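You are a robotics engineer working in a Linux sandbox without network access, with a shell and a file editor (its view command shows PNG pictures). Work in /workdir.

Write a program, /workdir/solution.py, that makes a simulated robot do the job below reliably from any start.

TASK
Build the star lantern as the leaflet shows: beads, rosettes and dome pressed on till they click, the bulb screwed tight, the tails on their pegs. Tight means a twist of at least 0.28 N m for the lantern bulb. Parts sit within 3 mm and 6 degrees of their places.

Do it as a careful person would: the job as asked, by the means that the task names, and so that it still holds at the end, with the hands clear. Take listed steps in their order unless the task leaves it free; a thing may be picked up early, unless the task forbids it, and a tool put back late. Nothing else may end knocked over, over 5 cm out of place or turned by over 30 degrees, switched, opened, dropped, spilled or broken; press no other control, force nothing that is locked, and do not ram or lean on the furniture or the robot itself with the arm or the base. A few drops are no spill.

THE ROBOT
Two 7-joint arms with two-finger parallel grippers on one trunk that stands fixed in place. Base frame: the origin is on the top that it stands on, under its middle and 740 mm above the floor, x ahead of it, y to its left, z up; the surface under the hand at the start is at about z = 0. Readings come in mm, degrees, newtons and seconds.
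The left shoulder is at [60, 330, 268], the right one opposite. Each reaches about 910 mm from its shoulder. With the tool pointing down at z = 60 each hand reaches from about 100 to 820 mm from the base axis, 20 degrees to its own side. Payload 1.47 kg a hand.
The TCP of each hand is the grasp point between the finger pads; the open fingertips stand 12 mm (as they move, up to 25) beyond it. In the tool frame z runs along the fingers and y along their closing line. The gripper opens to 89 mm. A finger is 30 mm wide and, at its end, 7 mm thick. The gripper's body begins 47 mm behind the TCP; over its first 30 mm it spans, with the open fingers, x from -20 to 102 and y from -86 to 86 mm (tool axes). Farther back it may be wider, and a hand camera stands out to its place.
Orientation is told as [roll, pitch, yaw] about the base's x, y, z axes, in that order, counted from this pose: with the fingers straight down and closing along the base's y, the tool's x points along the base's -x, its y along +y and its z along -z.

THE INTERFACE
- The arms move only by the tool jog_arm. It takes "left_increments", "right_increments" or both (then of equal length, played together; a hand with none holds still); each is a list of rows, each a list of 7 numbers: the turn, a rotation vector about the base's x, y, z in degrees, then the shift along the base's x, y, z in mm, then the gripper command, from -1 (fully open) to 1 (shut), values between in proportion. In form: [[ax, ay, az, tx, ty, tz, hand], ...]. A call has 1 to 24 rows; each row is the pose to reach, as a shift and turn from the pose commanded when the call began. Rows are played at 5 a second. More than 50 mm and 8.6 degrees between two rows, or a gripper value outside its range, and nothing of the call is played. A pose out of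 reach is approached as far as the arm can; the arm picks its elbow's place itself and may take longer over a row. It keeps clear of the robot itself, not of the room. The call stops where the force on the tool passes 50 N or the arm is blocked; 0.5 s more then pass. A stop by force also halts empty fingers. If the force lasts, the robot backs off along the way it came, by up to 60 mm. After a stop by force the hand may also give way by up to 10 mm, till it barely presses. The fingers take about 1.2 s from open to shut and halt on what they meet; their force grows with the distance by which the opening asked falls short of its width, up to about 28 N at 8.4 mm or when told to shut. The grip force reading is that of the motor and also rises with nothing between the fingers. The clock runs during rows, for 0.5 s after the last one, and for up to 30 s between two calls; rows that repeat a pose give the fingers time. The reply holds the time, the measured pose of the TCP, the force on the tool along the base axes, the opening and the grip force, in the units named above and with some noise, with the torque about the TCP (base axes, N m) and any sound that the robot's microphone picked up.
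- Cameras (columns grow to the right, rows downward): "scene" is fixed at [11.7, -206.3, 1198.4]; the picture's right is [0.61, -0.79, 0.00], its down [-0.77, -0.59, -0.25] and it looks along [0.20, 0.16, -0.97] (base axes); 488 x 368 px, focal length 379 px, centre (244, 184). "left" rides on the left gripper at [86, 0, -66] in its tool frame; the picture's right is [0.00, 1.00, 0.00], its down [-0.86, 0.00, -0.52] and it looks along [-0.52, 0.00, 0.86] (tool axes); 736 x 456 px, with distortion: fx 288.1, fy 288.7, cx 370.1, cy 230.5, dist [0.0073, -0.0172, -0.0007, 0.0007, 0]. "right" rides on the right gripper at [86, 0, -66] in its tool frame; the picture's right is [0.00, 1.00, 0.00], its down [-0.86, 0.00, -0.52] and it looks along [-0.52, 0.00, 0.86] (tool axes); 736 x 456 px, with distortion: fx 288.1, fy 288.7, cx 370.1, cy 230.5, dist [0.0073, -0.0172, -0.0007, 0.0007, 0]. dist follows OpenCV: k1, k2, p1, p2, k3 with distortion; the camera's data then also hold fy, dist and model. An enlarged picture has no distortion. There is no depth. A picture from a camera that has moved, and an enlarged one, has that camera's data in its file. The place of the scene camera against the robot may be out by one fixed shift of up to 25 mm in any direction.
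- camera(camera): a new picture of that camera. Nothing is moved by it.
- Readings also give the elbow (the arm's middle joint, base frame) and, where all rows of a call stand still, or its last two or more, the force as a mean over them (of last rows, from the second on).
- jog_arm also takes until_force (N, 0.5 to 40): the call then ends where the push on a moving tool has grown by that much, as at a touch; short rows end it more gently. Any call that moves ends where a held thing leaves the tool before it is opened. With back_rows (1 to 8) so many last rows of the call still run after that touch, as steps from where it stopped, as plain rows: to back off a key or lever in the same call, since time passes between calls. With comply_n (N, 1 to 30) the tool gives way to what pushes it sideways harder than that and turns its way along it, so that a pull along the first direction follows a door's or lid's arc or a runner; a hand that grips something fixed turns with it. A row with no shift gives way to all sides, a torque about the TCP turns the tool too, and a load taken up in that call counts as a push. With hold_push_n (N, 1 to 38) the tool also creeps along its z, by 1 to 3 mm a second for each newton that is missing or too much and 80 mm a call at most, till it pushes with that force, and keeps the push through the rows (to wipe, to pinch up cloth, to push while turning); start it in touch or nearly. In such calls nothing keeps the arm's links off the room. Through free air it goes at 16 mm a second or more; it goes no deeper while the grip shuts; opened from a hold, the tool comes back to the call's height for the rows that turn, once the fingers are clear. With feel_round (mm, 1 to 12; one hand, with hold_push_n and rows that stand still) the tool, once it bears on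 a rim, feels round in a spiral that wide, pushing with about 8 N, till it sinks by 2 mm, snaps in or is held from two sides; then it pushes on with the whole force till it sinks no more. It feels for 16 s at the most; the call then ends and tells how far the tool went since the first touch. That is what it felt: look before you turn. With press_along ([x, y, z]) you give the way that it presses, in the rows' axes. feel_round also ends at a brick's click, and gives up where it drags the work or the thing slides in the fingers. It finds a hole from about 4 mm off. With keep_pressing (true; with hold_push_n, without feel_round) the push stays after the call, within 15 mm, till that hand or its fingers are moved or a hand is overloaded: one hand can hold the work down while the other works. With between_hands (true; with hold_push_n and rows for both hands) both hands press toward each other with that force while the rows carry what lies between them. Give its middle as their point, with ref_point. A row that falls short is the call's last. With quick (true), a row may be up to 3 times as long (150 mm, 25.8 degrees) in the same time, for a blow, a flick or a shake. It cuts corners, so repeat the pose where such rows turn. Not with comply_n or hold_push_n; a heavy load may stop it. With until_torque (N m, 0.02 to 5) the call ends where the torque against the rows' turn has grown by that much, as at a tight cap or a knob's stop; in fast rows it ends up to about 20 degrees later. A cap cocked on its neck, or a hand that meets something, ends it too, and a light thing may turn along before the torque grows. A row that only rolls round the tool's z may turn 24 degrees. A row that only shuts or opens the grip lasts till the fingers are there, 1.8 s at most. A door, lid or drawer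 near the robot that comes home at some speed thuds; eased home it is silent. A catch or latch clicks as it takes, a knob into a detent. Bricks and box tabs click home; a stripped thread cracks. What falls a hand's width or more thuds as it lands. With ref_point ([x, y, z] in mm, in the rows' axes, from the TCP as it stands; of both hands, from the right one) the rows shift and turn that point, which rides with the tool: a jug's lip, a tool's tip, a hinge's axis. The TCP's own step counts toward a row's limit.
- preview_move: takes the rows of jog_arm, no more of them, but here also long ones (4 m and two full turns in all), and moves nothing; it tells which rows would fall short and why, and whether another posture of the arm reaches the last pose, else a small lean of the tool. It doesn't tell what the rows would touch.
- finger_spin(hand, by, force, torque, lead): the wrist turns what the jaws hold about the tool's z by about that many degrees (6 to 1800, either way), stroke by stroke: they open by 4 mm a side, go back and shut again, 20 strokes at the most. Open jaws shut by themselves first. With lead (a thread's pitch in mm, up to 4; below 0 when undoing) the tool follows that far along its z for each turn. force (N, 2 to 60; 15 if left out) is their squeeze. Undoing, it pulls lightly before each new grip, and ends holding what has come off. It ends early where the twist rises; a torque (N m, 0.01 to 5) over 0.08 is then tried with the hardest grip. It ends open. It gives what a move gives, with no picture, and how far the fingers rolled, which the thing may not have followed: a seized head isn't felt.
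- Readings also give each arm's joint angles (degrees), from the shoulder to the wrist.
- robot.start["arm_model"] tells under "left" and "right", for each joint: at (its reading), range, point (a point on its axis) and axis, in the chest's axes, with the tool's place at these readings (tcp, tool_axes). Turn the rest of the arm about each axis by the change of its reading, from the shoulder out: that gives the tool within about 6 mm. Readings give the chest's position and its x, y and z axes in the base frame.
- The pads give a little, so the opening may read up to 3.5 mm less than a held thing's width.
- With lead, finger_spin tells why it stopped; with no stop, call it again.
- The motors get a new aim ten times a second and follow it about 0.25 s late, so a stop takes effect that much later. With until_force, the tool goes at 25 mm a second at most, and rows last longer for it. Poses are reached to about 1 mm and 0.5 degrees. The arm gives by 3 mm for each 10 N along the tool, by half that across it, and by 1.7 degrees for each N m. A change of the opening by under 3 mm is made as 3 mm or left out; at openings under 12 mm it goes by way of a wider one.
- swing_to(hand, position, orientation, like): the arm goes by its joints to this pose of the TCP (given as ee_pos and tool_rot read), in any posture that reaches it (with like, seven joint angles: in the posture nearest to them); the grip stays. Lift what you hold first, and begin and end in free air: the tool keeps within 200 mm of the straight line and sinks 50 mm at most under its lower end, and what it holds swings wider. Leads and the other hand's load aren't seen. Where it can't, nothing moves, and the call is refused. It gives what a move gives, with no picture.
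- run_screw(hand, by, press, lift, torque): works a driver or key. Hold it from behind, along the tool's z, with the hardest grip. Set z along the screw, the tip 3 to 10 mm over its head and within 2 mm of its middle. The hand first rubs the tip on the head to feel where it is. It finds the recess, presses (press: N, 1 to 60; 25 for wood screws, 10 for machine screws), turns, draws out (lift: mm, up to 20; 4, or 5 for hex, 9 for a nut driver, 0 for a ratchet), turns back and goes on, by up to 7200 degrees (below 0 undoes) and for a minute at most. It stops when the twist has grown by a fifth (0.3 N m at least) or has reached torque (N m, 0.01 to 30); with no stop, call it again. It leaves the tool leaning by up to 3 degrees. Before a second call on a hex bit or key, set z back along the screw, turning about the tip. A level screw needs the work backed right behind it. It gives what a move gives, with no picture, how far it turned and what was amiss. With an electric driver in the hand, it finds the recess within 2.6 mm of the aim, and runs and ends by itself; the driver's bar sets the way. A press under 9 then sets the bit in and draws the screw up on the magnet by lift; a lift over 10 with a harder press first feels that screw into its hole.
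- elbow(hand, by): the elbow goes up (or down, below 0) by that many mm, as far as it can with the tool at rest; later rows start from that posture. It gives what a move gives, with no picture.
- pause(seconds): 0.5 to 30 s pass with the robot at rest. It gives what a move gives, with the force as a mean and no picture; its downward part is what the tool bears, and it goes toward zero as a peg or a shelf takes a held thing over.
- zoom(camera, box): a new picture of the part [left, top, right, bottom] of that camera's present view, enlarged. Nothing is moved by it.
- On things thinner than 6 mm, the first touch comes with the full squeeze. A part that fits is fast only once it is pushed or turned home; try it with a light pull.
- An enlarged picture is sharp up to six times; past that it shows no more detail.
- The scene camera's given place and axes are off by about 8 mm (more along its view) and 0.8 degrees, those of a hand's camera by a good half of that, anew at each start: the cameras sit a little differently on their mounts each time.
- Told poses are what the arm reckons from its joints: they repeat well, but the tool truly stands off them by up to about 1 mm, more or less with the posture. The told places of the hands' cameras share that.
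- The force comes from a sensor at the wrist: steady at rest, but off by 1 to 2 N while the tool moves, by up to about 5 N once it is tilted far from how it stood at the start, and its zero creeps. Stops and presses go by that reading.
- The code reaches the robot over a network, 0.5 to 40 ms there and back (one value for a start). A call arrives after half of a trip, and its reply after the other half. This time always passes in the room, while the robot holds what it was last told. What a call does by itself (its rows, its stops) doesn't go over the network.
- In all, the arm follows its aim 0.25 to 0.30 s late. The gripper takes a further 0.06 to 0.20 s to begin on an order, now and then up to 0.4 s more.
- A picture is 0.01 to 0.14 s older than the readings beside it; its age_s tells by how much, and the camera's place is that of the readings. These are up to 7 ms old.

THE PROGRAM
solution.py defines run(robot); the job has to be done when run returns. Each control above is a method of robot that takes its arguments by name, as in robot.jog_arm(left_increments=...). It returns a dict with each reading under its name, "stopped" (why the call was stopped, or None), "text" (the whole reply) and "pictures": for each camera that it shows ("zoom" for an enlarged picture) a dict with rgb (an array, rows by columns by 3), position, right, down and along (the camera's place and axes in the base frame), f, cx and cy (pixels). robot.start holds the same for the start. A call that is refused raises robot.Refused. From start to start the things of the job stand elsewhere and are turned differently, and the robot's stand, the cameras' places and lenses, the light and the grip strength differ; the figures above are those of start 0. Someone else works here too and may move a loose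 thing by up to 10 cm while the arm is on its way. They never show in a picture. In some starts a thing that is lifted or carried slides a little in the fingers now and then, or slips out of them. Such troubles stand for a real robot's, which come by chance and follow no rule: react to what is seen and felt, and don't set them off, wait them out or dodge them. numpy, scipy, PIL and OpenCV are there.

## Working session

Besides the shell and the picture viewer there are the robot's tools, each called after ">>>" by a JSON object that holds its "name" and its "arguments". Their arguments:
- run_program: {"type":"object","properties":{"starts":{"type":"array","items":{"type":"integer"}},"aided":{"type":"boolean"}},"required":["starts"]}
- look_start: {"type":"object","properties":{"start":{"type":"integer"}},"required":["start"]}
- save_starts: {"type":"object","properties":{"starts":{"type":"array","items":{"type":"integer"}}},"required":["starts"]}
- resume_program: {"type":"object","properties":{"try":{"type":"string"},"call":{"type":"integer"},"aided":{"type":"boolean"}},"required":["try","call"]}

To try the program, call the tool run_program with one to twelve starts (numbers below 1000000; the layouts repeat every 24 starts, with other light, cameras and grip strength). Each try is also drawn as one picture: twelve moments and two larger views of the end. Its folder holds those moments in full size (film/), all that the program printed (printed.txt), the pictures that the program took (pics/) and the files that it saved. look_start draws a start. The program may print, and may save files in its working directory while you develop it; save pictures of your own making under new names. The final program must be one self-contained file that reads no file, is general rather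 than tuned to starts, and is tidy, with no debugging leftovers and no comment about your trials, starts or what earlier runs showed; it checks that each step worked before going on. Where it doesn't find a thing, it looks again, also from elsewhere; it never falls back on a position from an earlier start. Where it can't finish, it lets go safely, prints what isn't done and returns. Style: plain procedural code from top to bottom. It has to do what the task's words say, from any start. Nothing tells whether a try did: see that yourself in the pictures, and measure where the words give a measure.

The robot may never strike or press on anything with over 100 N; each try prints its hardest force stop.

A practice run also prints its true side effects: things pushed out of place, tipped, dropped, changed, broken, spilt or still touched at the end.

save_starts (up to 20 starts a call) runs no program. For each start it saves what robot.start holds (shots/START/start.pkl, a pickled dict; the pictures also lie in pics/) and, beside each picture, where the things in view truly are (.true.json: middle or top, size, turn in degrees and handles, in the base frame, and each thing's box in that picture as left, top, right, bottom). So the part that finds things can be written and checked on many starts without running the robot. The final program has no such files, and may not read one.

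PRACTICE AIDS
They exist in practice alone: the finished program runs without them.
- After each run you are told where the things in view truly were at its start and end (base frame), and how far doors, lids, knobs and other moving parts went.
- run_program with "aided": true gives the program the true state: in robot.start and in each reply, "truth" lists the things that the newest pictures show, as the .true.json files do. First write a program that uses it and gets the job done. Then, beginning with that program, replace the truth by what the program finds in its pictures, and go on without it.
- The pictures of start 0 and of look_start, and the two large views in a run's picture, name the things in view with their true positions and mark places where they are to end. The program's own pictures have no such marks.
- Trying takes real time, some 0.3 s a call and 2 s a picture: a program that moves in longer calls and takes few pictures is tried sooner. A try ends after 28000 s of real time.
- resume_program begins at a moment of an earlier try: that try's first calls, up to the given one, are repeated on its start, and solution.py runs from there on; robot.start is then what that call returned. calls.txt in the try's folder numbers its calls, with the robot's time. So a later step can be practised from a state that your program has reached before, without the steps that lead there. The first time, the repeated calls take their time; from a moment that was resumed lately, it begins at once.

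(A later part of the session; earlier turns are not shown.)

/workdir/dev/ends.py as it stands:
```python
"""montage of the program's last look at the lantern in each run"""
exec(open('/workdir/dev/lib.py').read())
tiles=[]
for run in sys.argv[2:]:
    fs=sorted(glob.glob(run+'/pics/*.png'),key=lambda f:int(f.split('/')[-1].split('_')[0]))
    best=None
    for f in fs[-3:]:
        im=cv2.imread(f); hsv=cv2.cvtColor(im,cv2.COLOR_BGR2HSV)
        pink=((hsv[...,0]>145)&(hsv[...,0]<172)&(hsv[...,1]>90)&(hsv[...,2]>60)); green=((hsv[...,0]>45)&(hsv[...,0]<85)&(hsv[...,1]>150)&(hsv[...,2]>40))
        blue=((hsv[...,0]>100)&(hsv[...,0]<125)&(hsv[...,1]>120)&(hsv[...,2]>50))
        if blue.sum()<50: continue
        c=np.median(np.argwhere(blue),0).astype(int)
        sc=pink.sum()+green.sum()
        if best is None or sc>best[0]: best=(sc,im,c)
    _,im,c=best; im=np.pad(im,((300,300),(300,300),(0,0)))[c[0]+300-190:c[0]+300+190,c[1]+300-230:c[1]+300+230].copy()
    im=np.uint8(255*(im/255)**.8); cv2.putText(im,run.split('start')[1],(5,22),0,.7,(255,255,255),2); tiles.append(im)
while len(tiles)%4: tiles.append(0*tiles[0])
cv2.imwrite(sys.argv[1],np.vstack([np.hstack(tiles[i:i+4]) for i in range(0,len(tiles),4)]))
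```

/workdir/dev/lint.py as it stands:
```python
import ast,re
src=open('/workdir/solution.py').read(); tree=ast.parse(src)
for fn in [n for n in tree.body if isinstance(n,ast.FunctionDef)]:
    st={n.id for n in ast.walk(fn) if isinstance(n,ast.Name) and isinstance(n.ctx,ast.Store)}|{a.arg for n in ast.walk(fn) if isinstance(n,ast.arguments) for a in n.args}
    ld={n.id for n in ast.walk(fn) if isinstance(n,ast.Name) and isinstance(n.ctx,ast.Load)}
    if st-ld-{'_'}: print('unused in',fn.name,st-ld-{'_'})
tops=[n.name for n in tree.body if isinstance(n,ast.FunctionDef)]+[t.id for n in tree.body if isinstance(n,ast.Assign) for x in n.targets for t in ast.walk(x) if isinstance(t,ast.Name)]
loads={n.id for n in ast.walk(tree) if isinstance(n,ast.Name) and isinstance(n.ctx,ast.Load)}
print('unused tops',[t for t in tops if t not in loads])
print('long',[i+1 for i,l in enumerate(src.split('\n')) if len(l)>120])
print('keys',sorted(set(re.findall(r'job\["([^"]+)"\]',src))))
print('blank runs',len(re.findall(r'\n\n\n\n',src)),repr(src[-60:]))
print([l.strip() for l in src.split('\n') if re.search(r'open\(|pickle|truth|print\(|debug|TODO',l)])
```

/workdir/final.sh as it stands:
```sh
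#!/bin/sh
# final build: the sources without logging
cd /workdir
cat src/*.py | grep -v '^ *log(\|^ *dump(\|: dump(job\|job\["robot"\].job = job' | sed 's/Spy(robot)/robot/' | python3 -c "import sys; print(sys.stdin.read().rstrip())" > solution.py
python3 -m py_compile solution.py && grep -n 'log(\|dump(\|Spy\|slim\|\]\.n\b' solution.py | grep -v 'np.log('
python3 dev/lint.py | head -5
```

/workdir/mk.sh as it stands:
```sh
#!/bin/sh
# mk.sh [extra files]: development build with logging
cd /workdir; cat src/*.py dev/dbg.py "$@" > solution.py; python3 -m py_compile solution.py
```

```bash
cd /workdir && cat > dev/t56.py <<'EOF'
import glob,re,sys,numpy as np
rows=[]
for f in sum((glob.glob(a+'/log.txt') for a in sys.argv[1:]),[]):
    kind=None
    for l in open(f):
        if l.startswith('PLAN'): kind=l.split()[1]
        m=re.match(r" +# (\d+) t\d+ (\S+) (l|r) (\{.*?\})? *\[([-\d., ]+)\] \[([-\d., ]+)\] F \[([-\d., ]+)\]",l)
        if m:
            p=eval(m.group(5)); F=eval(m.group(7)); out=np.hypot(p[0]-60,p[1]-(330 if m.group(3)=='l' else -330))
            if np.linalg.norm(F)>12 or 'snap' in l: rows.append((round(np.linalg.norm(F),1),f.split('/')[1][-9:],int(m.group(1)),kind,round(out),F,'snap' in l,l.split('] ')[-1].strip()[:70]))
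rows.sort(key=lambda r:-r[0])
for r in rows[:14]: print(*r)
for k in ('bead','rosette','dome'):
    for lo,hi in ((0,240),(240,280),(280,340),(340,420),(420,900)):
        a=[r[0] for r in rows if r[3]==k and lo<=r[4]<hi and r[6]]
        if a: print(k,lo,hi,len(a),np.percentile(a,[0,50,95,100]).round(1))
EOF
python3 dev/t56.py 'runs/03[89]_*' 'runs/04[12]_*'
```

```text
23.6 _start142 171 bead 424 (-6.5, -3.6, 22.4) True heard: snap
23.5 _start120 323 rosette 323 (-3.8, -3.8, 22.9) True heard: snap
23.3 start2413 274 bead 455 (-6.0, -4.2, 22.1) True heard: snap
23.2 _start133 187 bead 275 (-5.6, -0.4, 22.5) True heard: snap
23.2 _start134 179 bead 405 (-6.2, -1.9, 22.3) True heard: snap
23.2 start2403 246 bead 393 (-5.4, -2.2, 22.5) True heard: snap
23.1 _start122 270 rosette 355 (-5.1, -2.3, 22.4) True heard: snap
23.1 _start137 201 bead 392 (-5.3, -3.2, 22.3) True heard: snap
23.1 _start137 245 bead 410 (-7.1, -0.7, 22.0) True heard: snap
23.0 _start138 186 bead 402 (-5.3, -2.8, 22.2) True heard: snap
23.0 _start133 219 bead 470 (-7.5, -2.0, 21.6) True heard: snap
23.0 _start139 166 bead 382 (-6.1, -3.6, 21.9) True heard: snap
23.0 start2405 263 bead 360 (-5.0, 2.8, 22.3) True heard: snap
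22.9 _start133 203 bead 456 (-6.9, -4.3, 21.4) True heard: snap
bead 0 240 27 [0.5 1.6 2.4 3.7]
bead 240 280 23 [ 0.5  1.7 22.8 23.2]
bead 280 340 25 [ 0.5  2.  22.5 22.6]
bead 340 420 55 [ 0.5  3.  23.1 23.2]
bead 420 900 30 [ 1.9 22.4 23.2 23.6]
rosette 0 240 29 [ 0.4  1.5 14.2 22.1]
rosette 240 280 15 [ 0.9  1.5  5.8 12.9]
rosette 280 340 44 [ 0.5  2.  22.5 23.5]
rosette 340 420 51 [ 0.6  2.1 22.5 23.1]
rosette 420 900 21 [ 0.8 21.2 22.6 22.8]
dome 240 280 5 [19.7 20.1 21.4 21.5]
dome 280 340 17 [18.9 20.1 21.1 21.2]
dome 340 420 9 [ 4.5 20.  21.2 21.2]
dome 420 900 1 [19.5 19.5 19.5 19.5]
```

```bash
cd /workdir && ./mk.sh
```

```text
(no output)
```

>>> {"name": "run_program", "arguments": {"starts": [2420,2444,2468]}}

```text
start 2420: the program ran to its end; ended at 1157 s after 557 calls; force stops 0; side effects: none; picture: runs/044_start2420/film.png
truly, at the start (base frame, mm): lantern frame middle [374.0, -234.0, 21.0], turned -87.0 degrees; red star point middle [286.0, -12.0, 10.0], turned 25.0 degrees; red star point middle [148.0, 157.0, 10.0], turned 33.0 degrees; red star point middle [233.0, 306.0, 10.0], turned 158.0 degrees; red star point middle [356.0, 383.0, 10.0], turned -6.0 degrees; red star point middle [471.0, 1.0, 10.0], turned -173.0 degrees; blue collar middle [393.0, 160.0, 9.0], turned -99.0 degrees; pink lantern tail middle [550.0, 228.0, 7.0], turned 90.0 degrees; pink lantern tail middle [389.0, 281.0, 7.0], turned 154.0 degrees; yellow bead middle [463.0, -428.0, 9.0], turned 49.0 degrees; green rosette middle [218.0, -490.0, 9.0], turned 8.0 degrees; yellow bead middle [182.0, -415.0, 9.0], turned -29.0 degrees; green rosette middle [294.0, -488.0, 9.0], turned -117.0 degrees; yellow bead middle [243.0, -585.0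, 9.0], turned 71.0 degrees; green rosette middle [131.0, -195.0, 9.0], turned 118.0 degrees; yellow bead middle [126.0, -533.0, 9.0], turned -30.0 degrees
truly, at the end (base frame, mm): lantern frame middle [373.0, -237.0, 21.0], turned -88.0 degrees; red star point middle [455.0, -234.0, 16.0], turned 2.0 degrees; red star point middle [403.0, -310.0, 16.0], turned -70.0 degrees; red star point middle [311.0, -193.0, 16.0], turned 146.0 degrees; red star point middle [315.0, -285.0, 16.0], turned -142.0 degrees; blue collar middle [376.0, -237.0, 23.0], turned -142.0 degrees; pink lantern tail middle [213.0, -323.0, 11.0], turned -178.0 degrees; pink lantern tail middle [208.0, -163.0, 11.0], turned -178.0 degrees; yellow bead middle [291.0, -179.0, 23.0], turned 61.0 degrees; green rosette middle [453.0, -177.0, 15.0], turned 31.0 degrees; yellow bead middle [295.0, -300.0, 23.0], turned 112.0 degrees; green rosette middle [457.0, -291.0, 15.0], turned -62.0 degrees; green rosette middle [280.0, -240.0, 15.0], turned 147.0 degrees; yellow bead middle [412.0, -334.0, 23.0], turned -28.0 degrees; green rosette middle [343.0, -146.0, 15.0], turned 107.0 degrees; yellow bead middle [479.0, -233.0, 23.0], turned 98.0 degrees
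A point has slipped out of the fingers.
A bead has slipped out of the fingers.
A tail has slipped out of the fingers.
The lantern is built.

start 2444: the program ran to its end; ended at 972 s after 472 calls; force stops 0; side effects: none; picture: runs/044_start2444/film.png
truly, at the start (base frame, mm): lantern frame middle [374.0, -234.0, 21.0], turned -87.0 degrees; red star point middle [286.0, -12.0, 10.0], turned 25.0 degrees; red star point middle [148.0, 157.0, 10.0], turned 33.0 degrees; red star point middle [233.0, 306.0, 10.0], turned 158.0 degrees; red star point middle [356.0, 383.0, 10.0], turned -6.0 degrees; red star point middle [471.0, 1.0, 10.0], turned -173.0 degrees; blue collar middle [393.0, 160.0, 9.0], turned -99.0 degrees; pink lantern tail middle [550.0, 228.0, 7.0], turned 90.0 degrees; pink lantern tail middle [389.0, 281.0, 7.0], turned 154.0 degrees; yellow bead middle [463.0, -428.0, 9.0], turned 49.0 degrees; green rosette middle [218.0, -490.0, 9.0], turned 8.0 degrees; yellow bead middle [182.0, -415.0, 9.0], turned -29.0 degrees; green rosette middle [294.0, -488.0, 9.0], turned -117.0 degrees; yellow bead middle [243.0, -585.0, 9.0], turned 71.0 degrees; green rosette middle [131.0, -195.0, 9.0], turned 118.0 degrees; yellow bead middle [126.0, -533.0, 9.0], turned -30.0 degrees
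truly, at the end (base frame, mm): lantern frame middle [373.0, -237.0, 21.0], turned -87.0 degrees; red star point middle [454.0, -233.0, 16.0], turned 3.0 degrees; red star point middle [405.0, -311.0, 16.0], turned -69.0 degrees; red star point middle [310.0, -194.0, 16.0], turned 147.0 degrees; red star point middle [397.0, -161.0, 16.0], turned 75.0 degrees; red star point middle [315.0, -286.0, 16.0], turned -141.0 degrees; blue collar middle [377.0, -237.0, 23.0], turned -140.0 degrees; pink lantern tail middle [214.0, -326.0, 11.0], turned -177.0 degrees; pink lantern tail middle [206.0, -166.0, 11.0], turned -177.0 degrees; yellow bead middle [290.0, -181.0, 23.0], turned 61.0 degrees; green rosette middle [452.0, -176.0, 15.0], turned 91.0 degrees; yellow bead middle [296.0, -302.0, 23.0], turned 40.0 degrees; green rosette middle [457.0, -290.0, 15.0], turned -61.0 degrees; yellow bead middle [403.0, -138.0, 23.0], turned -153.0 degrees; green rosette middle [279.0, -242.0, 15.0], turned 121.0 degrees; yellow bead middle [413.0, -333.0, 23.0], turned -26.0 degrees
A bead has slipped out of the fingers.
The lantern is built.

start 2468: the program ran to its end; ended at 850 s after 402 calls; force stops 0; side effects: none; picture: runs/044_start2468/film.png
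truly, at the start (base frame, mm): lantern frame middle [374.0, -234.0, 21.0], turned -87.0 degrees; red star point middle [286.0, -12.0, 10.0], turned 25.0 degrees; red star point middle [148.0, 157.0, 10.0], turned 33.0 degrees; red star point middle [233.0, 306.0, 10.0], turned 158.0 degrees; red star point middle [356.0, 383.0, 10.0], turned -6.0 degrees; red star point middle [471.0, 1.0, 10.0], turned -173.0 degrees; blue collar middle [393.0, 160.0, 9.0], turned -99.0 degrees; pink lantern tail middle [550.0, 228.0, 7.0], turned 90.0 degrees; pink lantern tail middle [389.0, 281.0, 7.0], turned 154.0 degrees; yellow bead middle [463.0, -428.0, 9.0], turned 49.0 degrees; green rosette middle [218.0, -490.0, 9.0], turned 8.0 degrees; yellow bead middle [182.0, -415.0, 9.0], turned -29.0 degrees; green rosette middle [294.0, -488.0, 9.0], turned -117.0 degrees; yellow bead middle [243.0, -585.0, 9.0], turned 71.0 degrees; green rosette middle [131.0, -195.0, 9.0], turned 118.0 degrees; yellow bead middle [126.0, -533.0, 9.0], turned -30.0 degrees
truly, at the end (base frame, mm): lantern frame middle [373.0, -237.0, 21.0], turned -87.0 degrees; red star point middle [455.0, -232.0, 16.0], turned 3.0 degrees; red star point middle [405.0, -310.0, 16.0], turned -68.0 degrees; red star point middle [311.0, -194.0, 16.0], turned 147.0 degrees; red star point middle [316.0, -287.0, 16.0], turned -141.0 degrees; blue collar middle [377.0, -237.0, 23.0], turned -141.0 degrees; pink lantern tail middle [215.0, -326.0, 11.0], turned -177.0 degrees; pink lantern tail middle [206.0, -166.0, 11.0], turned -177.0 degrees; yellow bead middle [290.0, -181.0, 23.0], turned 41.0 degrees; green rosette middle [452.0, -175.0, 15.0], turned 33.0 degrees; yellow bead middle [297.0,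 -302.0, 23.0], turned 39.0 degrees; green rosette middle [458.0, -289.0, 15.0], turned -60.0 degrees; green rosette middle [280.0, -242.0, 15.0], turned 121.0 degrees; yellow bead middle [414.0, -333.0, 23.0], turned -26.0 degrees; green rosette middle [341.0, -146.0, 15.0], turned 108.0 degrees; yellow bead middle [479.0, -231.0, 23.0], turned 99.0 degrees
The lantern is built.
```

```bash
cd /workdir; cat > solution.py <<'EOF'
def run(robot):
    print([l for l in robot.start["text"].split("\n") if not l.startswith(("left_", "chest"))])
EOF
```

```text
(no output)
```

>>> {"name": "resume_program", "arguments": {"try": "043_start2420", "call": 311}}

```text
start 2420: the program ran to its end; ended at 603 s after 0 calls; force stops 1, the hardest at 50 N; side effects: sl bead is still touched; picture: runs/045_start2420/film.png
truly, at the start (base frame, mm): lantern frame middle [374.0, -234.0, 21.0], turned -87.0 degrees; red star point middle [286.0, -12.0, 10.0], turned 25.0 degrees; red star point middle [148.0, 157.0, 10.0], turned 33.0 degrees; red star point middle [233.0, 306.0, 10.0], turned 158.0 degrees; red star point middle [356.0, 383.0, 10.0], turned -6.0 degrees; red star point middle [471.0, 1.0, 10.0], turned -173.0 degrees; blue collar middle [393.0, 160.0, 9.0], turned -99.0 degrees; pink lantern tail middle [550.0, 228.0, 7.0], turned 90.0 degrees; pink lantern tail middle [389.0, 281.0, 7.0], turned 154.0 degrees; yellow bead middle [463.0, -428.0, 9.0], turned 49.0 degrees; green rosette middle [218.0, -490.0, 9.0], turned 8.0 degrees; yellow bead middle [182.0, -415.0, 9.0], turned -29.0 degrees; green rosette middle [294.0, -488.0, 9.0], turned -117.0 degrees; yellow bead middle [243.0, -585.0, 9.0], turned 71.0 degrees; green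 rosette middle [131.0, -195.0, 9.0], turned 118.0 degrees; yellow bead middle [126.0, -533.0, 9.0], turned -30.0 degrees
truly, at the end (base frame, mm): lantern frame middle [373.0, -236.0, 21.0], turned -87.0 degrees; red star point middle [454.0, -231.0, 16.0], turned 3.0 degrees; red star point middle [405.0, -309.0, 16.0], turned -69.0 degrees; red star point middle [310.0, -193.0, 16.0], turned 147.0 degrees; red star point middle [397.0, -160.0, 16.0], turned 75.0 degrees; red star point middle [315.0, -285.0, 16.0], turned -141.0 degrees; blue collar middle [393.0, 160.0, 9.0], turned -99.0 degrees; pink lantern tail middle [550.0, 228.0, 7.0], turned 90.0 degrees; pink lantern tail middle [389.0, 281.0, 7.0], turned 154.0 degrees; yellow bead middle [290.0, -180.0, 23.0], turned 61.0 degrees; green rosette middle [218.0, -490.0, 9.0], turned 8.0 degrees; yellow bead middle [296.0, -301.0, 23.0], turned -167.0 degrees; green rosette middle [294.0, -488.0, 9.0], turned -117.0 degrees; yellow bead middle [479.0, -230.0, 23.0], turned 145.0 degrees; green rosette middle [131.0, -195.0, 9.0], turned 118.0 degrees; yellow bead middle [413.0, -332.0, 23.0], turned -26.0 degrees
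['time_s: 602.8', 'right_ee_pos: [294.6, -302.0, 42.4]', 'right_tool_rot: [-0.2, -7.3, 39.0]', 'right_wrist_force: [-1.1, -1.2, 1.5]', 'right_wrist_torque: [0.07, 0.06, 0.03]', 'right_width: 18.9', 'right_finger_force: 28.0', 'right_joint angles: [-8.4, -27.4, 23.8, 179.2, 36.2, 23.5, 121.6]', 'right_elbow: [-28.1, -296.0, 550.1]', "right joints allow a turn about the tool's z of: [20.0, -360.0]", 'heard: snap', 'stops so far: 1, the hardest at 50 N', "stopped in row 16 (right hand): the force on the tool changed by as much as was asked; the commanded pose now lies on the row's line, as far along as the tool got"]
```

```bash
cd /workdir && cp solution.py dev/probe.py && cp dev/final_043.py solution.py
```

```text
(no output)
```

```bash
cd /workdir && md5sum solution.py dev/final_043.py; for f in $(grep -l "stops so far" runs/03[5-7]_*/log.txt); do echo $f $(grep -c "stops so far" $f); grep -m1 -B3 "stops so far" $f | cut -c1-260; done | head -30
```

```text
7667eb334412940096472d91dacb45fc  solution.py
7667eb334412940096472d91dacb45fc  dev/final_043.py
runs/035_start21/log.txt 5
check bulb [-0.16 -2.3   0.38  3.17 -0.51 -1.83] 0.6 0.97
   # 906 t1679 jog_ar r  [340.3, -134.8, 94.0] [-12.5, -11.3, -178.8] F [-0.5, 0.3, 0.8] Tz -0.01 w 40.3 0.1 J [29 -7 -2 22] 
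   # 907 t1681 jog_ar r {'until_force': 6} [339.7, -134.9, 56.8] [-12.4, -11.3, -178.8] F [-0.3, 0.3, 1.5] Tz 0.0 w 40.3 0.2 J [29 -1 -2 26] 
   # 908 t1683 jog_ar r  [342.7, -133.9, 64.8] [-13.1, -10.7, -178.2] F [-0.5, 0.7, 0.8] Tz -0.01 w 0.0 20.3 J [29 -2 -2 26] stops so far: 1, the hardest at 50 N | stopped in row 3: the force on the tool passed its limit at 50 N (the readings are from after th
runs/036_start23/log.txt 384
held bead [-0.1   0.02 -0.12] tilt 0.11 0.95
   # 365 t731 jog_ar r {'until_force': 4} [165.9, -160.7, 41.9] [-0.1, -7.3, -165.7] F [0.4, -0.4, 0.9] Tz 0.0 w 18.5 27.9 J [ 32 -30  29  31] stopped in row 17: FORCE
touch [-0.18  0.79 -1.26]
   # 366 t733 jog_ar r {'until_force': 23.1} [167.0, -159.7, 41.1] [-0.1, -6.9, -165.8] F [0.9, -0.4, 0.7] Tz -0.01 w 18.5 28.1 J [ 32 -30  30  31] stops so far: 1, the hardest at 50 N | stopped in row 8: the force on the tool passed its limit at 50 N (the rea
```

```bash
cd /workdir && md5sum solution.py dev/final_043.py && wc -l solution.py && ls runs | tail -20 && python3 dev/ends.py pics/ends043.png runs/043_*
```

```text
7667eb334412940096472d91dacb45fc  solution.py
7667eb334412940096472d91dacb45fc  dev/final_043.py
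1742 solution.py
042_start2407
042_start2408
042_start2409
042_start2410
042_start2411
042_start2412
042_start2413
042_start2414
043_start2415
043_start2416
043_start2417
043_start2418
043_start2419
043_start2420
043_start2422
043_start2423
044_start2420
044_start2444
044_start2468
045_start2420
```

```bash
cd /workdir && cat dev/probe.py
```

```text
def run(robot):
    print([l for l in robot.start["text"].split("\n") if not l.startswith(("left_", "chest"))])
```

View /workdir/pics/ends043.png

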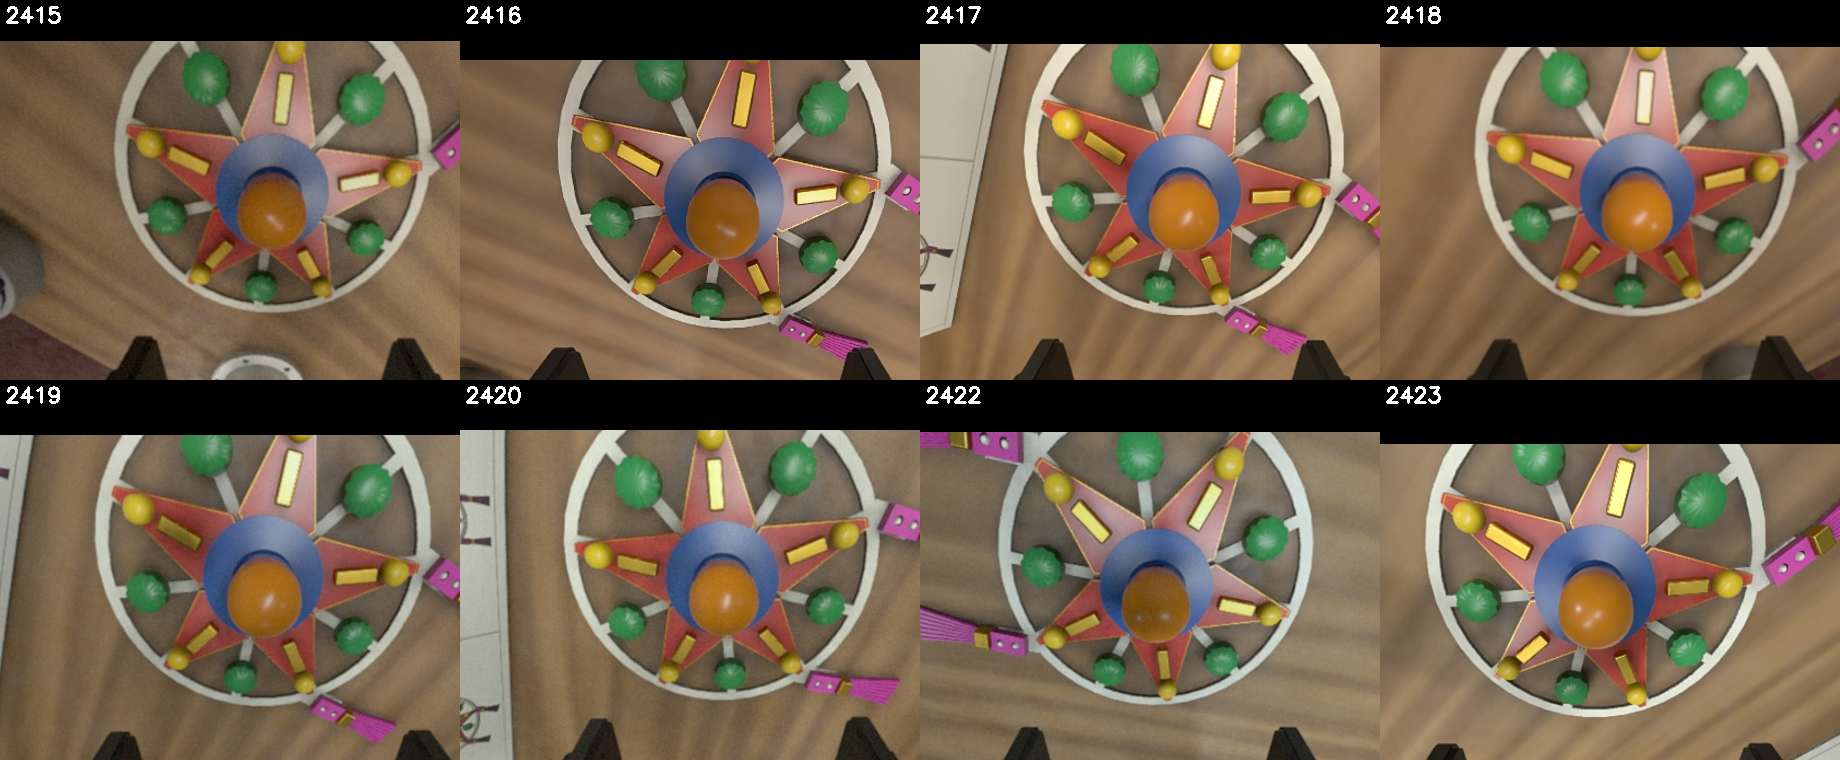

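```bash
cd /workdir && md5sum solution.py dev/final_043.py && sed -n 240,315p runs/043_start2420/calls.txt | cut -c1-200
```

```text
7667eb334412940096472d91dacb45fc  solution.py
7667eb334412940096472d91dacb45fc  dev/final_043.py
240 478.9 s camera
241 479.0 s zoom
242 482.3 s jog_arm
243 485.4 s jog_arm
244 487.0 s jog_arm
245 488.3 s jog_arm
246 488.4 s camera
247 491.1 s jog_arm
248 492.6 s swing_to
249 494.4 s jog_arm
250 494.5 s camera
251 495.9 s jog_arm
252 497.7 s jog_arm
253 499.5 s jog_arm
254 504.9 s jog_arm
255 506.3 s jog_arm
256 506.3 s camera
257 506.4 s zoom
258 510.0 s jog_arm
259 514.0 s jog_arm
260 515.3 s jog_arm
261 516.7 s jog_arm
262 516.8 s camera
263 519.4 s jog_arm
264 521.3 s swing_to
265 523.1 s jog_arm
266 523.1 s camera
267 524.6 s jog_arm
268 526.4 s jog_arm
269 528.1 s jog_arm
270 529.9 s jog_arm
271 531.3 s jog_arm
272 534.0 s jog_arm
273 536.6 s swing_to
274 536.7 s camera
275 539.6 s swing_to
276 541.6 s jog_arm
277 541.6 s camera
278 543.6 s jog_arm
279 545.5 s swing_to
280 547.1 s jog_arm
281 547.1 s camera
282 548.7 s jog_arm
283 550.6 s swing_to
284 552.6 s jog_arm
285 552.6 s camera
286 554.8 s jog_arm
287 558.6 s swing_to
288 560.4 s jog_arm
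289 560.5 s camera
290 560.5 s zoom
291 565.1 s jog_arm
292 565.2 s camera
293 565.2 s zoom
294 566.8 s jog_arm
295 570.5 s swing_to
296 572.3 s jog_arm
297 572.3 s camera
298 572.4 s zoom
299 578.5 s jog_arm
300 581.0 s swing_to
301 582.8 s jog_arm
302 582.8 s camera
303 584.2 s jog_arm
304 586.0 s jog_arm
305 587.8 s jog_arm
306 593.2 s jog_arm
307 595.0 s jog_arm
308 595.0 s camera
309 595.1 s zoom
310 598.8 s jog_arm
311 602.8 s jog_arm
312 604.1 s jog_arm
313 605.5 s jog_arm
314 605.5 s camera
315 608.4 s jog_arm
```

```bash
cd /workdir && cp dev/probe.py solution.py && cat runs/045_start2420/printed.txt | cut -c1-1500; grep -n "^def press" -A60 dev/final_043.py | head -120
```

```text
['time_s: 602.8', 'right_ee_pos: [294.6, -302.0, 42.4]', 'right_tool_rot: [-0.2, -7.3, 39.0]', 'right_wrist_force: [-1.1, -1.2, 1.5]', 'right_wrist_torque: [0.07, 0.06, 0.03]', 'right_width: 18.9', 'right_finger_force: 28.0', 'right_joint angles: [-8.4, -27.4, 23.8, 179.2, 36.2, 23.5, 121.6]', 'right_elbow: [-28.1, -296.0, 550.1]', "right joints allow a turn about the tool's z of: [20.0, -360.0]", 'heard: snap', 'stops so far: 1, the hardest at 50 N', "stopped in row 16 (right hand): the force on the tool changed by as much as was asked; the commanded pose now lies on the row's line, as far along as the tool got"]
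1463:def press(job, hand, force):
1464-    """Presses straight down, then harder if it hasn't clicked. Returns whether it clicked."""
1465-    clicks, here = job["clicks"], hand_pose(job, hand)
1466-    bearing, out = arm_state(hand, here)[:2]
1467-    for push in (force, force + 6):
1468-        missing = push - job["read"][hand + "_wrist_force"][2]
1469-        # The loaded arm gives way outward, so it is aimed inward; drawn in it is stiff, so it goes more slowly.
1470-        goal = pose(*-0.1 * missing * circle(bearing)) @ raised(hand_pose(job, hand), -0.45 * missing - 2)
1471-        move(job, hand, [goal], step=np.clip(out / 330, 0.025 * push, 1.2), until_force=float(np.clip(missing, 1, 40)))
1472-        if job["clicks"] > clicks:
1473-            return True
1474-    return False
1475-
1476-
1477:def press_home(job, kind, seat):
1478-    """Presses on a part's top with the shut fingers. Returns whether it clicked."""
1479-    clicks, maps = job["clicks"], height_maps(job)
1480-    top = job["frame"] @ SEATS[kind][seat] @ pose(z=height_of(kind) + 12)
1481-    stances = [(hand, top @ pose(yaw=turn, pitch=lean) @ pose(z=finger_length(0)))
1482-               for hand in SIDES for turn in turns_of(kind) for lean in LEANS[:5]]
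1483-    hand, H = min(stances, key=lambda stance: stance_cost(job, maps, *stance, hand_points(0), 30) + tilt(stance[1]))
1484-    if park(job, other(hand)) and go(job, hand, raised(H, 10), 0):
1485-        set_fingers(job, hand, 0)
1486-        move(job, hand, [raised(H, -14)], step=3, until_force=4)
1487-        if hand_pose(job, hand)[2, 3] < H[2, 3] - 2:
1488-            press(job, hand, 30)
1489-        rise(job, hand, 60)
1490-    return job["clicks"] > clicks
1491-
1492-
1493-def sits_right(job, pic, kind, seat):
1494-    """Whether the picture shows a part on this seat."""
1495-    frame = measure_frame(job, pic)
1496-    if frame is None:
1497-        return False
1498-    S = raised(frame @ SEATS[kind][seat], 6 if kind == "bulb" else 0.4)
1499-    T, match = fit_resting(job, pic, kind, S, 4)
1500-    miss = to_vector(inv(S) @ T)
1501-    return match > 0.4 and colour_share(job, pic, kind, T) > 0.5 and norm(miss[:3]) < 2.8 and norm(miss[3:]) < 6
1502-
1503-
1504-def fit_on(job, hand, seat):
1505-    """Puts the held part on this seat, presses it if it is to click, and lets go. Returns whether it got there."""
1506-    kind, clicks = job["load"][0]["kind"], job["clicks"]
1507-    for last in (False, False, True):
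1508-        H = line_up(job, hand, seat) if holding(job, hand, kind) else None
1509-        if H is None:
1510-            return False
1511-        on = lower_onto(job, hand, H)
1512-        if job["clicks"] > clicks or (on and (kind not in CLICKING or press(job, hand, 24) or last)):
1513-            break
1514-        rise(job, hand, H[2, 3] + ENTRIES[kind] - SEATS[kind][seat][2, 3] + 10 - hand_pose(job, hand)[2, 3])
1515-    else:
1516-        job["barred"].append((hand, H))
1517-        return False
1518-    if kind == "bulb":      # after its first turn it stands in the socket by itself
1519-        command(job, "finger_spin", hand=hand, by=400, force=15, torque=0.07, lead=3)
1520-    release(job, hand)
1521-    job["seated"].append((kind, seat))
1522-    right = sits_right(job, photo(job, hand), kind, seat)
1523-    if job["clicks"] > clicks if kind in CLICKING else right and kind != "bulb":
1524-        job["done"].append((kind, seat))
1525-    return True
1526-
1527-
1528-# ---------------------------------------------------------------- the bulb's thread
1529-
1530-def hold_frame(job, hand):
1531-    """Pins the frame's rim to the table with shut fingers, leaning away from the other hand at the hub."""
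1532-    maps, hub = height_maps(job), job["frame"][:3, 3]
1533-
1534-    def cost(H):
1535-        own, others = (abs(wrap(heading(H[:3, 3] - hub) - heading(SHOULDERS[h] - hub))) for h in (hand, other(hand)))
1536-        return stance_cost(job, maps, hand, H, hand_points(0), 60) + own / 20 + max(0, 120 - others) / 5
1537-
```

>>> {"name": "resume_program", "arguments": {"try": "043_start2420", "call": 259}}

```text
start 2420: the program ran to its end; ended at 514 s after 0 calls; force stops 1, the hardest at 50 N; side effects: sl bead is still touched; picture: runs/046_start2420/film.png
truly, at the start (base frame, mm): lantern frame middle [374.0, -234.0, 21.0], turned -87.0 degrees; red star point middle [286.0, -12.0, 10.0], turned 25.0 degrees; red star point middle [148.0, 157.0, 10.0], turned 33.0 degrees; red star point middle [233.0, 306.0, 10.0], turned 158.0 degrees; red star point middle [356.0, 383.0, 10.0], turned -6.0 degrees; red star point middle [471.0, 1.0, 10.0], turned -173.0 degrees; blue collar middle [393.0, 160.0, 9.0], turned -99.0 degrees; pink lantern tail middle [550.0, 228.0, 7.0], turned 90.0 degrees; pink lantern tail middle [389.0, 281.0, 7.0], turned 154.0 degrees; yellow bead middle [463.0, -428.0, 9.0], turned 49.0 degrees; green rosette middle [218.0, -490.0, 9.0], turned 8.0 degrees; yellow bead middle [182.0, -415.0, 9.0], turned -29.0 degrees; green rosette middle [294.0, -488.0, 9.0], turned -117.0 degrees; yellow bead middle [243.0, -585.0, 9.0], turned 71.0 degrees; green rosette middle [131.0, -195.0, 9.0], turned 118.0 degrees; yellow bead middle [126.0, -533.0, 9.0], turned -30.0 degrees
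truly, at the end (base frame, mm): lantern frame middle [373.0, -235.0, 21.0], turned -87.0 degrees; red star point middle [455.0, -231.0, 16.0], turned 3.0 degrees; red star point middle [405.0, -309.0, 16.0], turned -69.0 degrees; red star point middle [311.0, -192.0, 16.0], turned 147.0 degrees; red star point middle [397.0, -159.0, 16.0], turned 75.0 degrees; red star point middle [316.0, -284.0, 16.0], turned -141.0 degrees; blue collar middle [393.0, 160.0, 9.0], turned -99.0 degrees; pink lantern tail middle [550.0, 228.0, 7.0], turned 90.0 degrees; pink lantern tail middle [389.0, 281.0, 7.0], turned 154.0 degrees; yellow bead middle [290.0, -179.0, 23.0], turned 61.0 degrees; green rosette middle [218.0, -490.0, 9.0], turned 8.0 degrees; green rosette middle [294.0, -488.0, 9.0], turned -117.0 degrees; yellow bead middle [480.0, -230.0, 23.0], turned 145.0 degrees; green rosette middle [131.0, -195.0, 9.0], turned 118.0 degrees; green rosette middle [568.0, -558.0, 9.0], turned 26.0 degrees; yellow bead middle [403.0, -135.0, 23.0], turned 171.0 degrees
['time_s: 514.0', 'right_ee_pos: [291.3, -179.7, 39.6]', 'right_tool_rot: [-0.1, 0.2, 146.7]', 'right_wrist_force: [-1.2, -0.9, 1.5]', 'right_wrist_torque: [0.0, 0.02, -0.01]', 'right_width: 18.9', 'right_finger_force: 28.0', 'right_joint angles: [11.7, -13.8, 25.1, 167.9, 13.3, 25.0, 57.3]', 'right_elbow: [31.9, -313.0, 564.1]', "right joints allow a turn about the tool's z of: [140.0, -250.0]", 'heard: snap', 'stops so far: 1, the hardest at 50 N', "stopped in row 17 (right hand): the force on the tool changed by as much as was asked; the commanded pose now lies on the row's line, as far along as the tool got"]
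```

```bash
cd /workdir && cp dev/final_043.py solution.py && grep -l "passed\|over 50\|50 N" runs/0[34]*/log.txt 2>/dev/null | head; for f in $(grep -l "50 N" runs/03[6-9]*/log.txt runs/04*/log.txt 2>/dev/null | head -4); do echo == $f; grep -n -B3 -A2 "50 N" $f | cut -c1-260 | head -14; done; cat runs/043_start2420/printed.txt; ls runs/043_start2420 runs/043_start2420/film; ls runs/043_start2420/pics | wc -l
```

```text
runs/035_start21/log.txt
runs/036_start23/log.txt
== runs/036_start23/log.txt
462-held bead [-0.1   0.02 -0.12] tilt 0.11 0.95
463-   # 365 t731 jog_ar r {'until_force': 4} [165.9, -160.7, 41.9] [-0.1, -7.3, -165.7] F [0.4, -0.4, 0.9] Tz 0.0 w 18.5 27.9 J [ 32 -30  29  31] stopped in row 17: FORCE
464-touch [-0.18  0.79 -1.26]
465:   # 366 t733 jog_ar r {'until_force': 23.1} [167.0, -159.7, 41.1] [-0.1, -6.9, -165.8] F [0.9, -0.4, 0.7] Tz -0.01 w 18.5 28.1 J [ 32 -30  30  31] stops so far: 1, the hardest at 50 N | stopped in row 8: the force on the tool passed its limit at 50 N (the
466-pressed [ 1.1  1.  -0.8]
467:   # 367 t734 jog_ar r {'until_force': 29.3} [167.9, -158.9, 40.8] [0.0, -6.5, -165.8] F [0.3, -0.6, 1.6] Tz 0.0 w 18.5 28.3 J [ 32 -29  30  31] stops so far: 2, the hardest at 50 N | stopped in row 7: the force on the tool passed its limit at 50 N (the re
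468-pressed [ 2.   1.8 -1.1]
469:   # 368 t735 jog_ar r  [168.2, -158.4, 60.9] [-0.1, -6.6, -165.8] F [0.7, -0.1, 0.1] Tz 0.0 w 18.5 27.6 J [ 32 -36  29  29] stops so far: 2, the hardest at 50 N
470:   # 369 t737 jog_ar r  [165.4, -161.7, 61.7] [0.0, -7.2, -165.8] F [0.5, -0.2, 0.4] Tz 0.0 w 18.5 27.4 J [ 33 -37  28  29] stops so far: 2, the hardest at 50 N
471-   # 370 camera
472-frame [-2.28 -1.68  0.28 -0.02  0.01 -0.47] 1.0
473-   # 371 zoom
474-held bead [ 1.64 -0.03  1.36] tilt 0.26 0.87
475:   # 372 t738 jog_ar r  [170.0, -158.1, 59.2] [0.0, -7.2, -165.8] F [0.6, -0.3, 0.3] Tz 0.0 w 18.5 28.3 J [ 32 -34  28  29] stops so far: 2, the hardest at 50 N
A point has slipped out of the fingers.
The lantern is built.
runs/043_start2420:
calls.txt
film
film.png
pics
printed.txt
solution.py

runs/043_start2420/film:
00_0s.png
01_28s.png
02_64s.png
03_96s.png
04_178s.png
05_225s.png
06_322s.png
07_405s.png
08_565s.png
09_697s.png
10_940s.png
11_1024s.png
298
```

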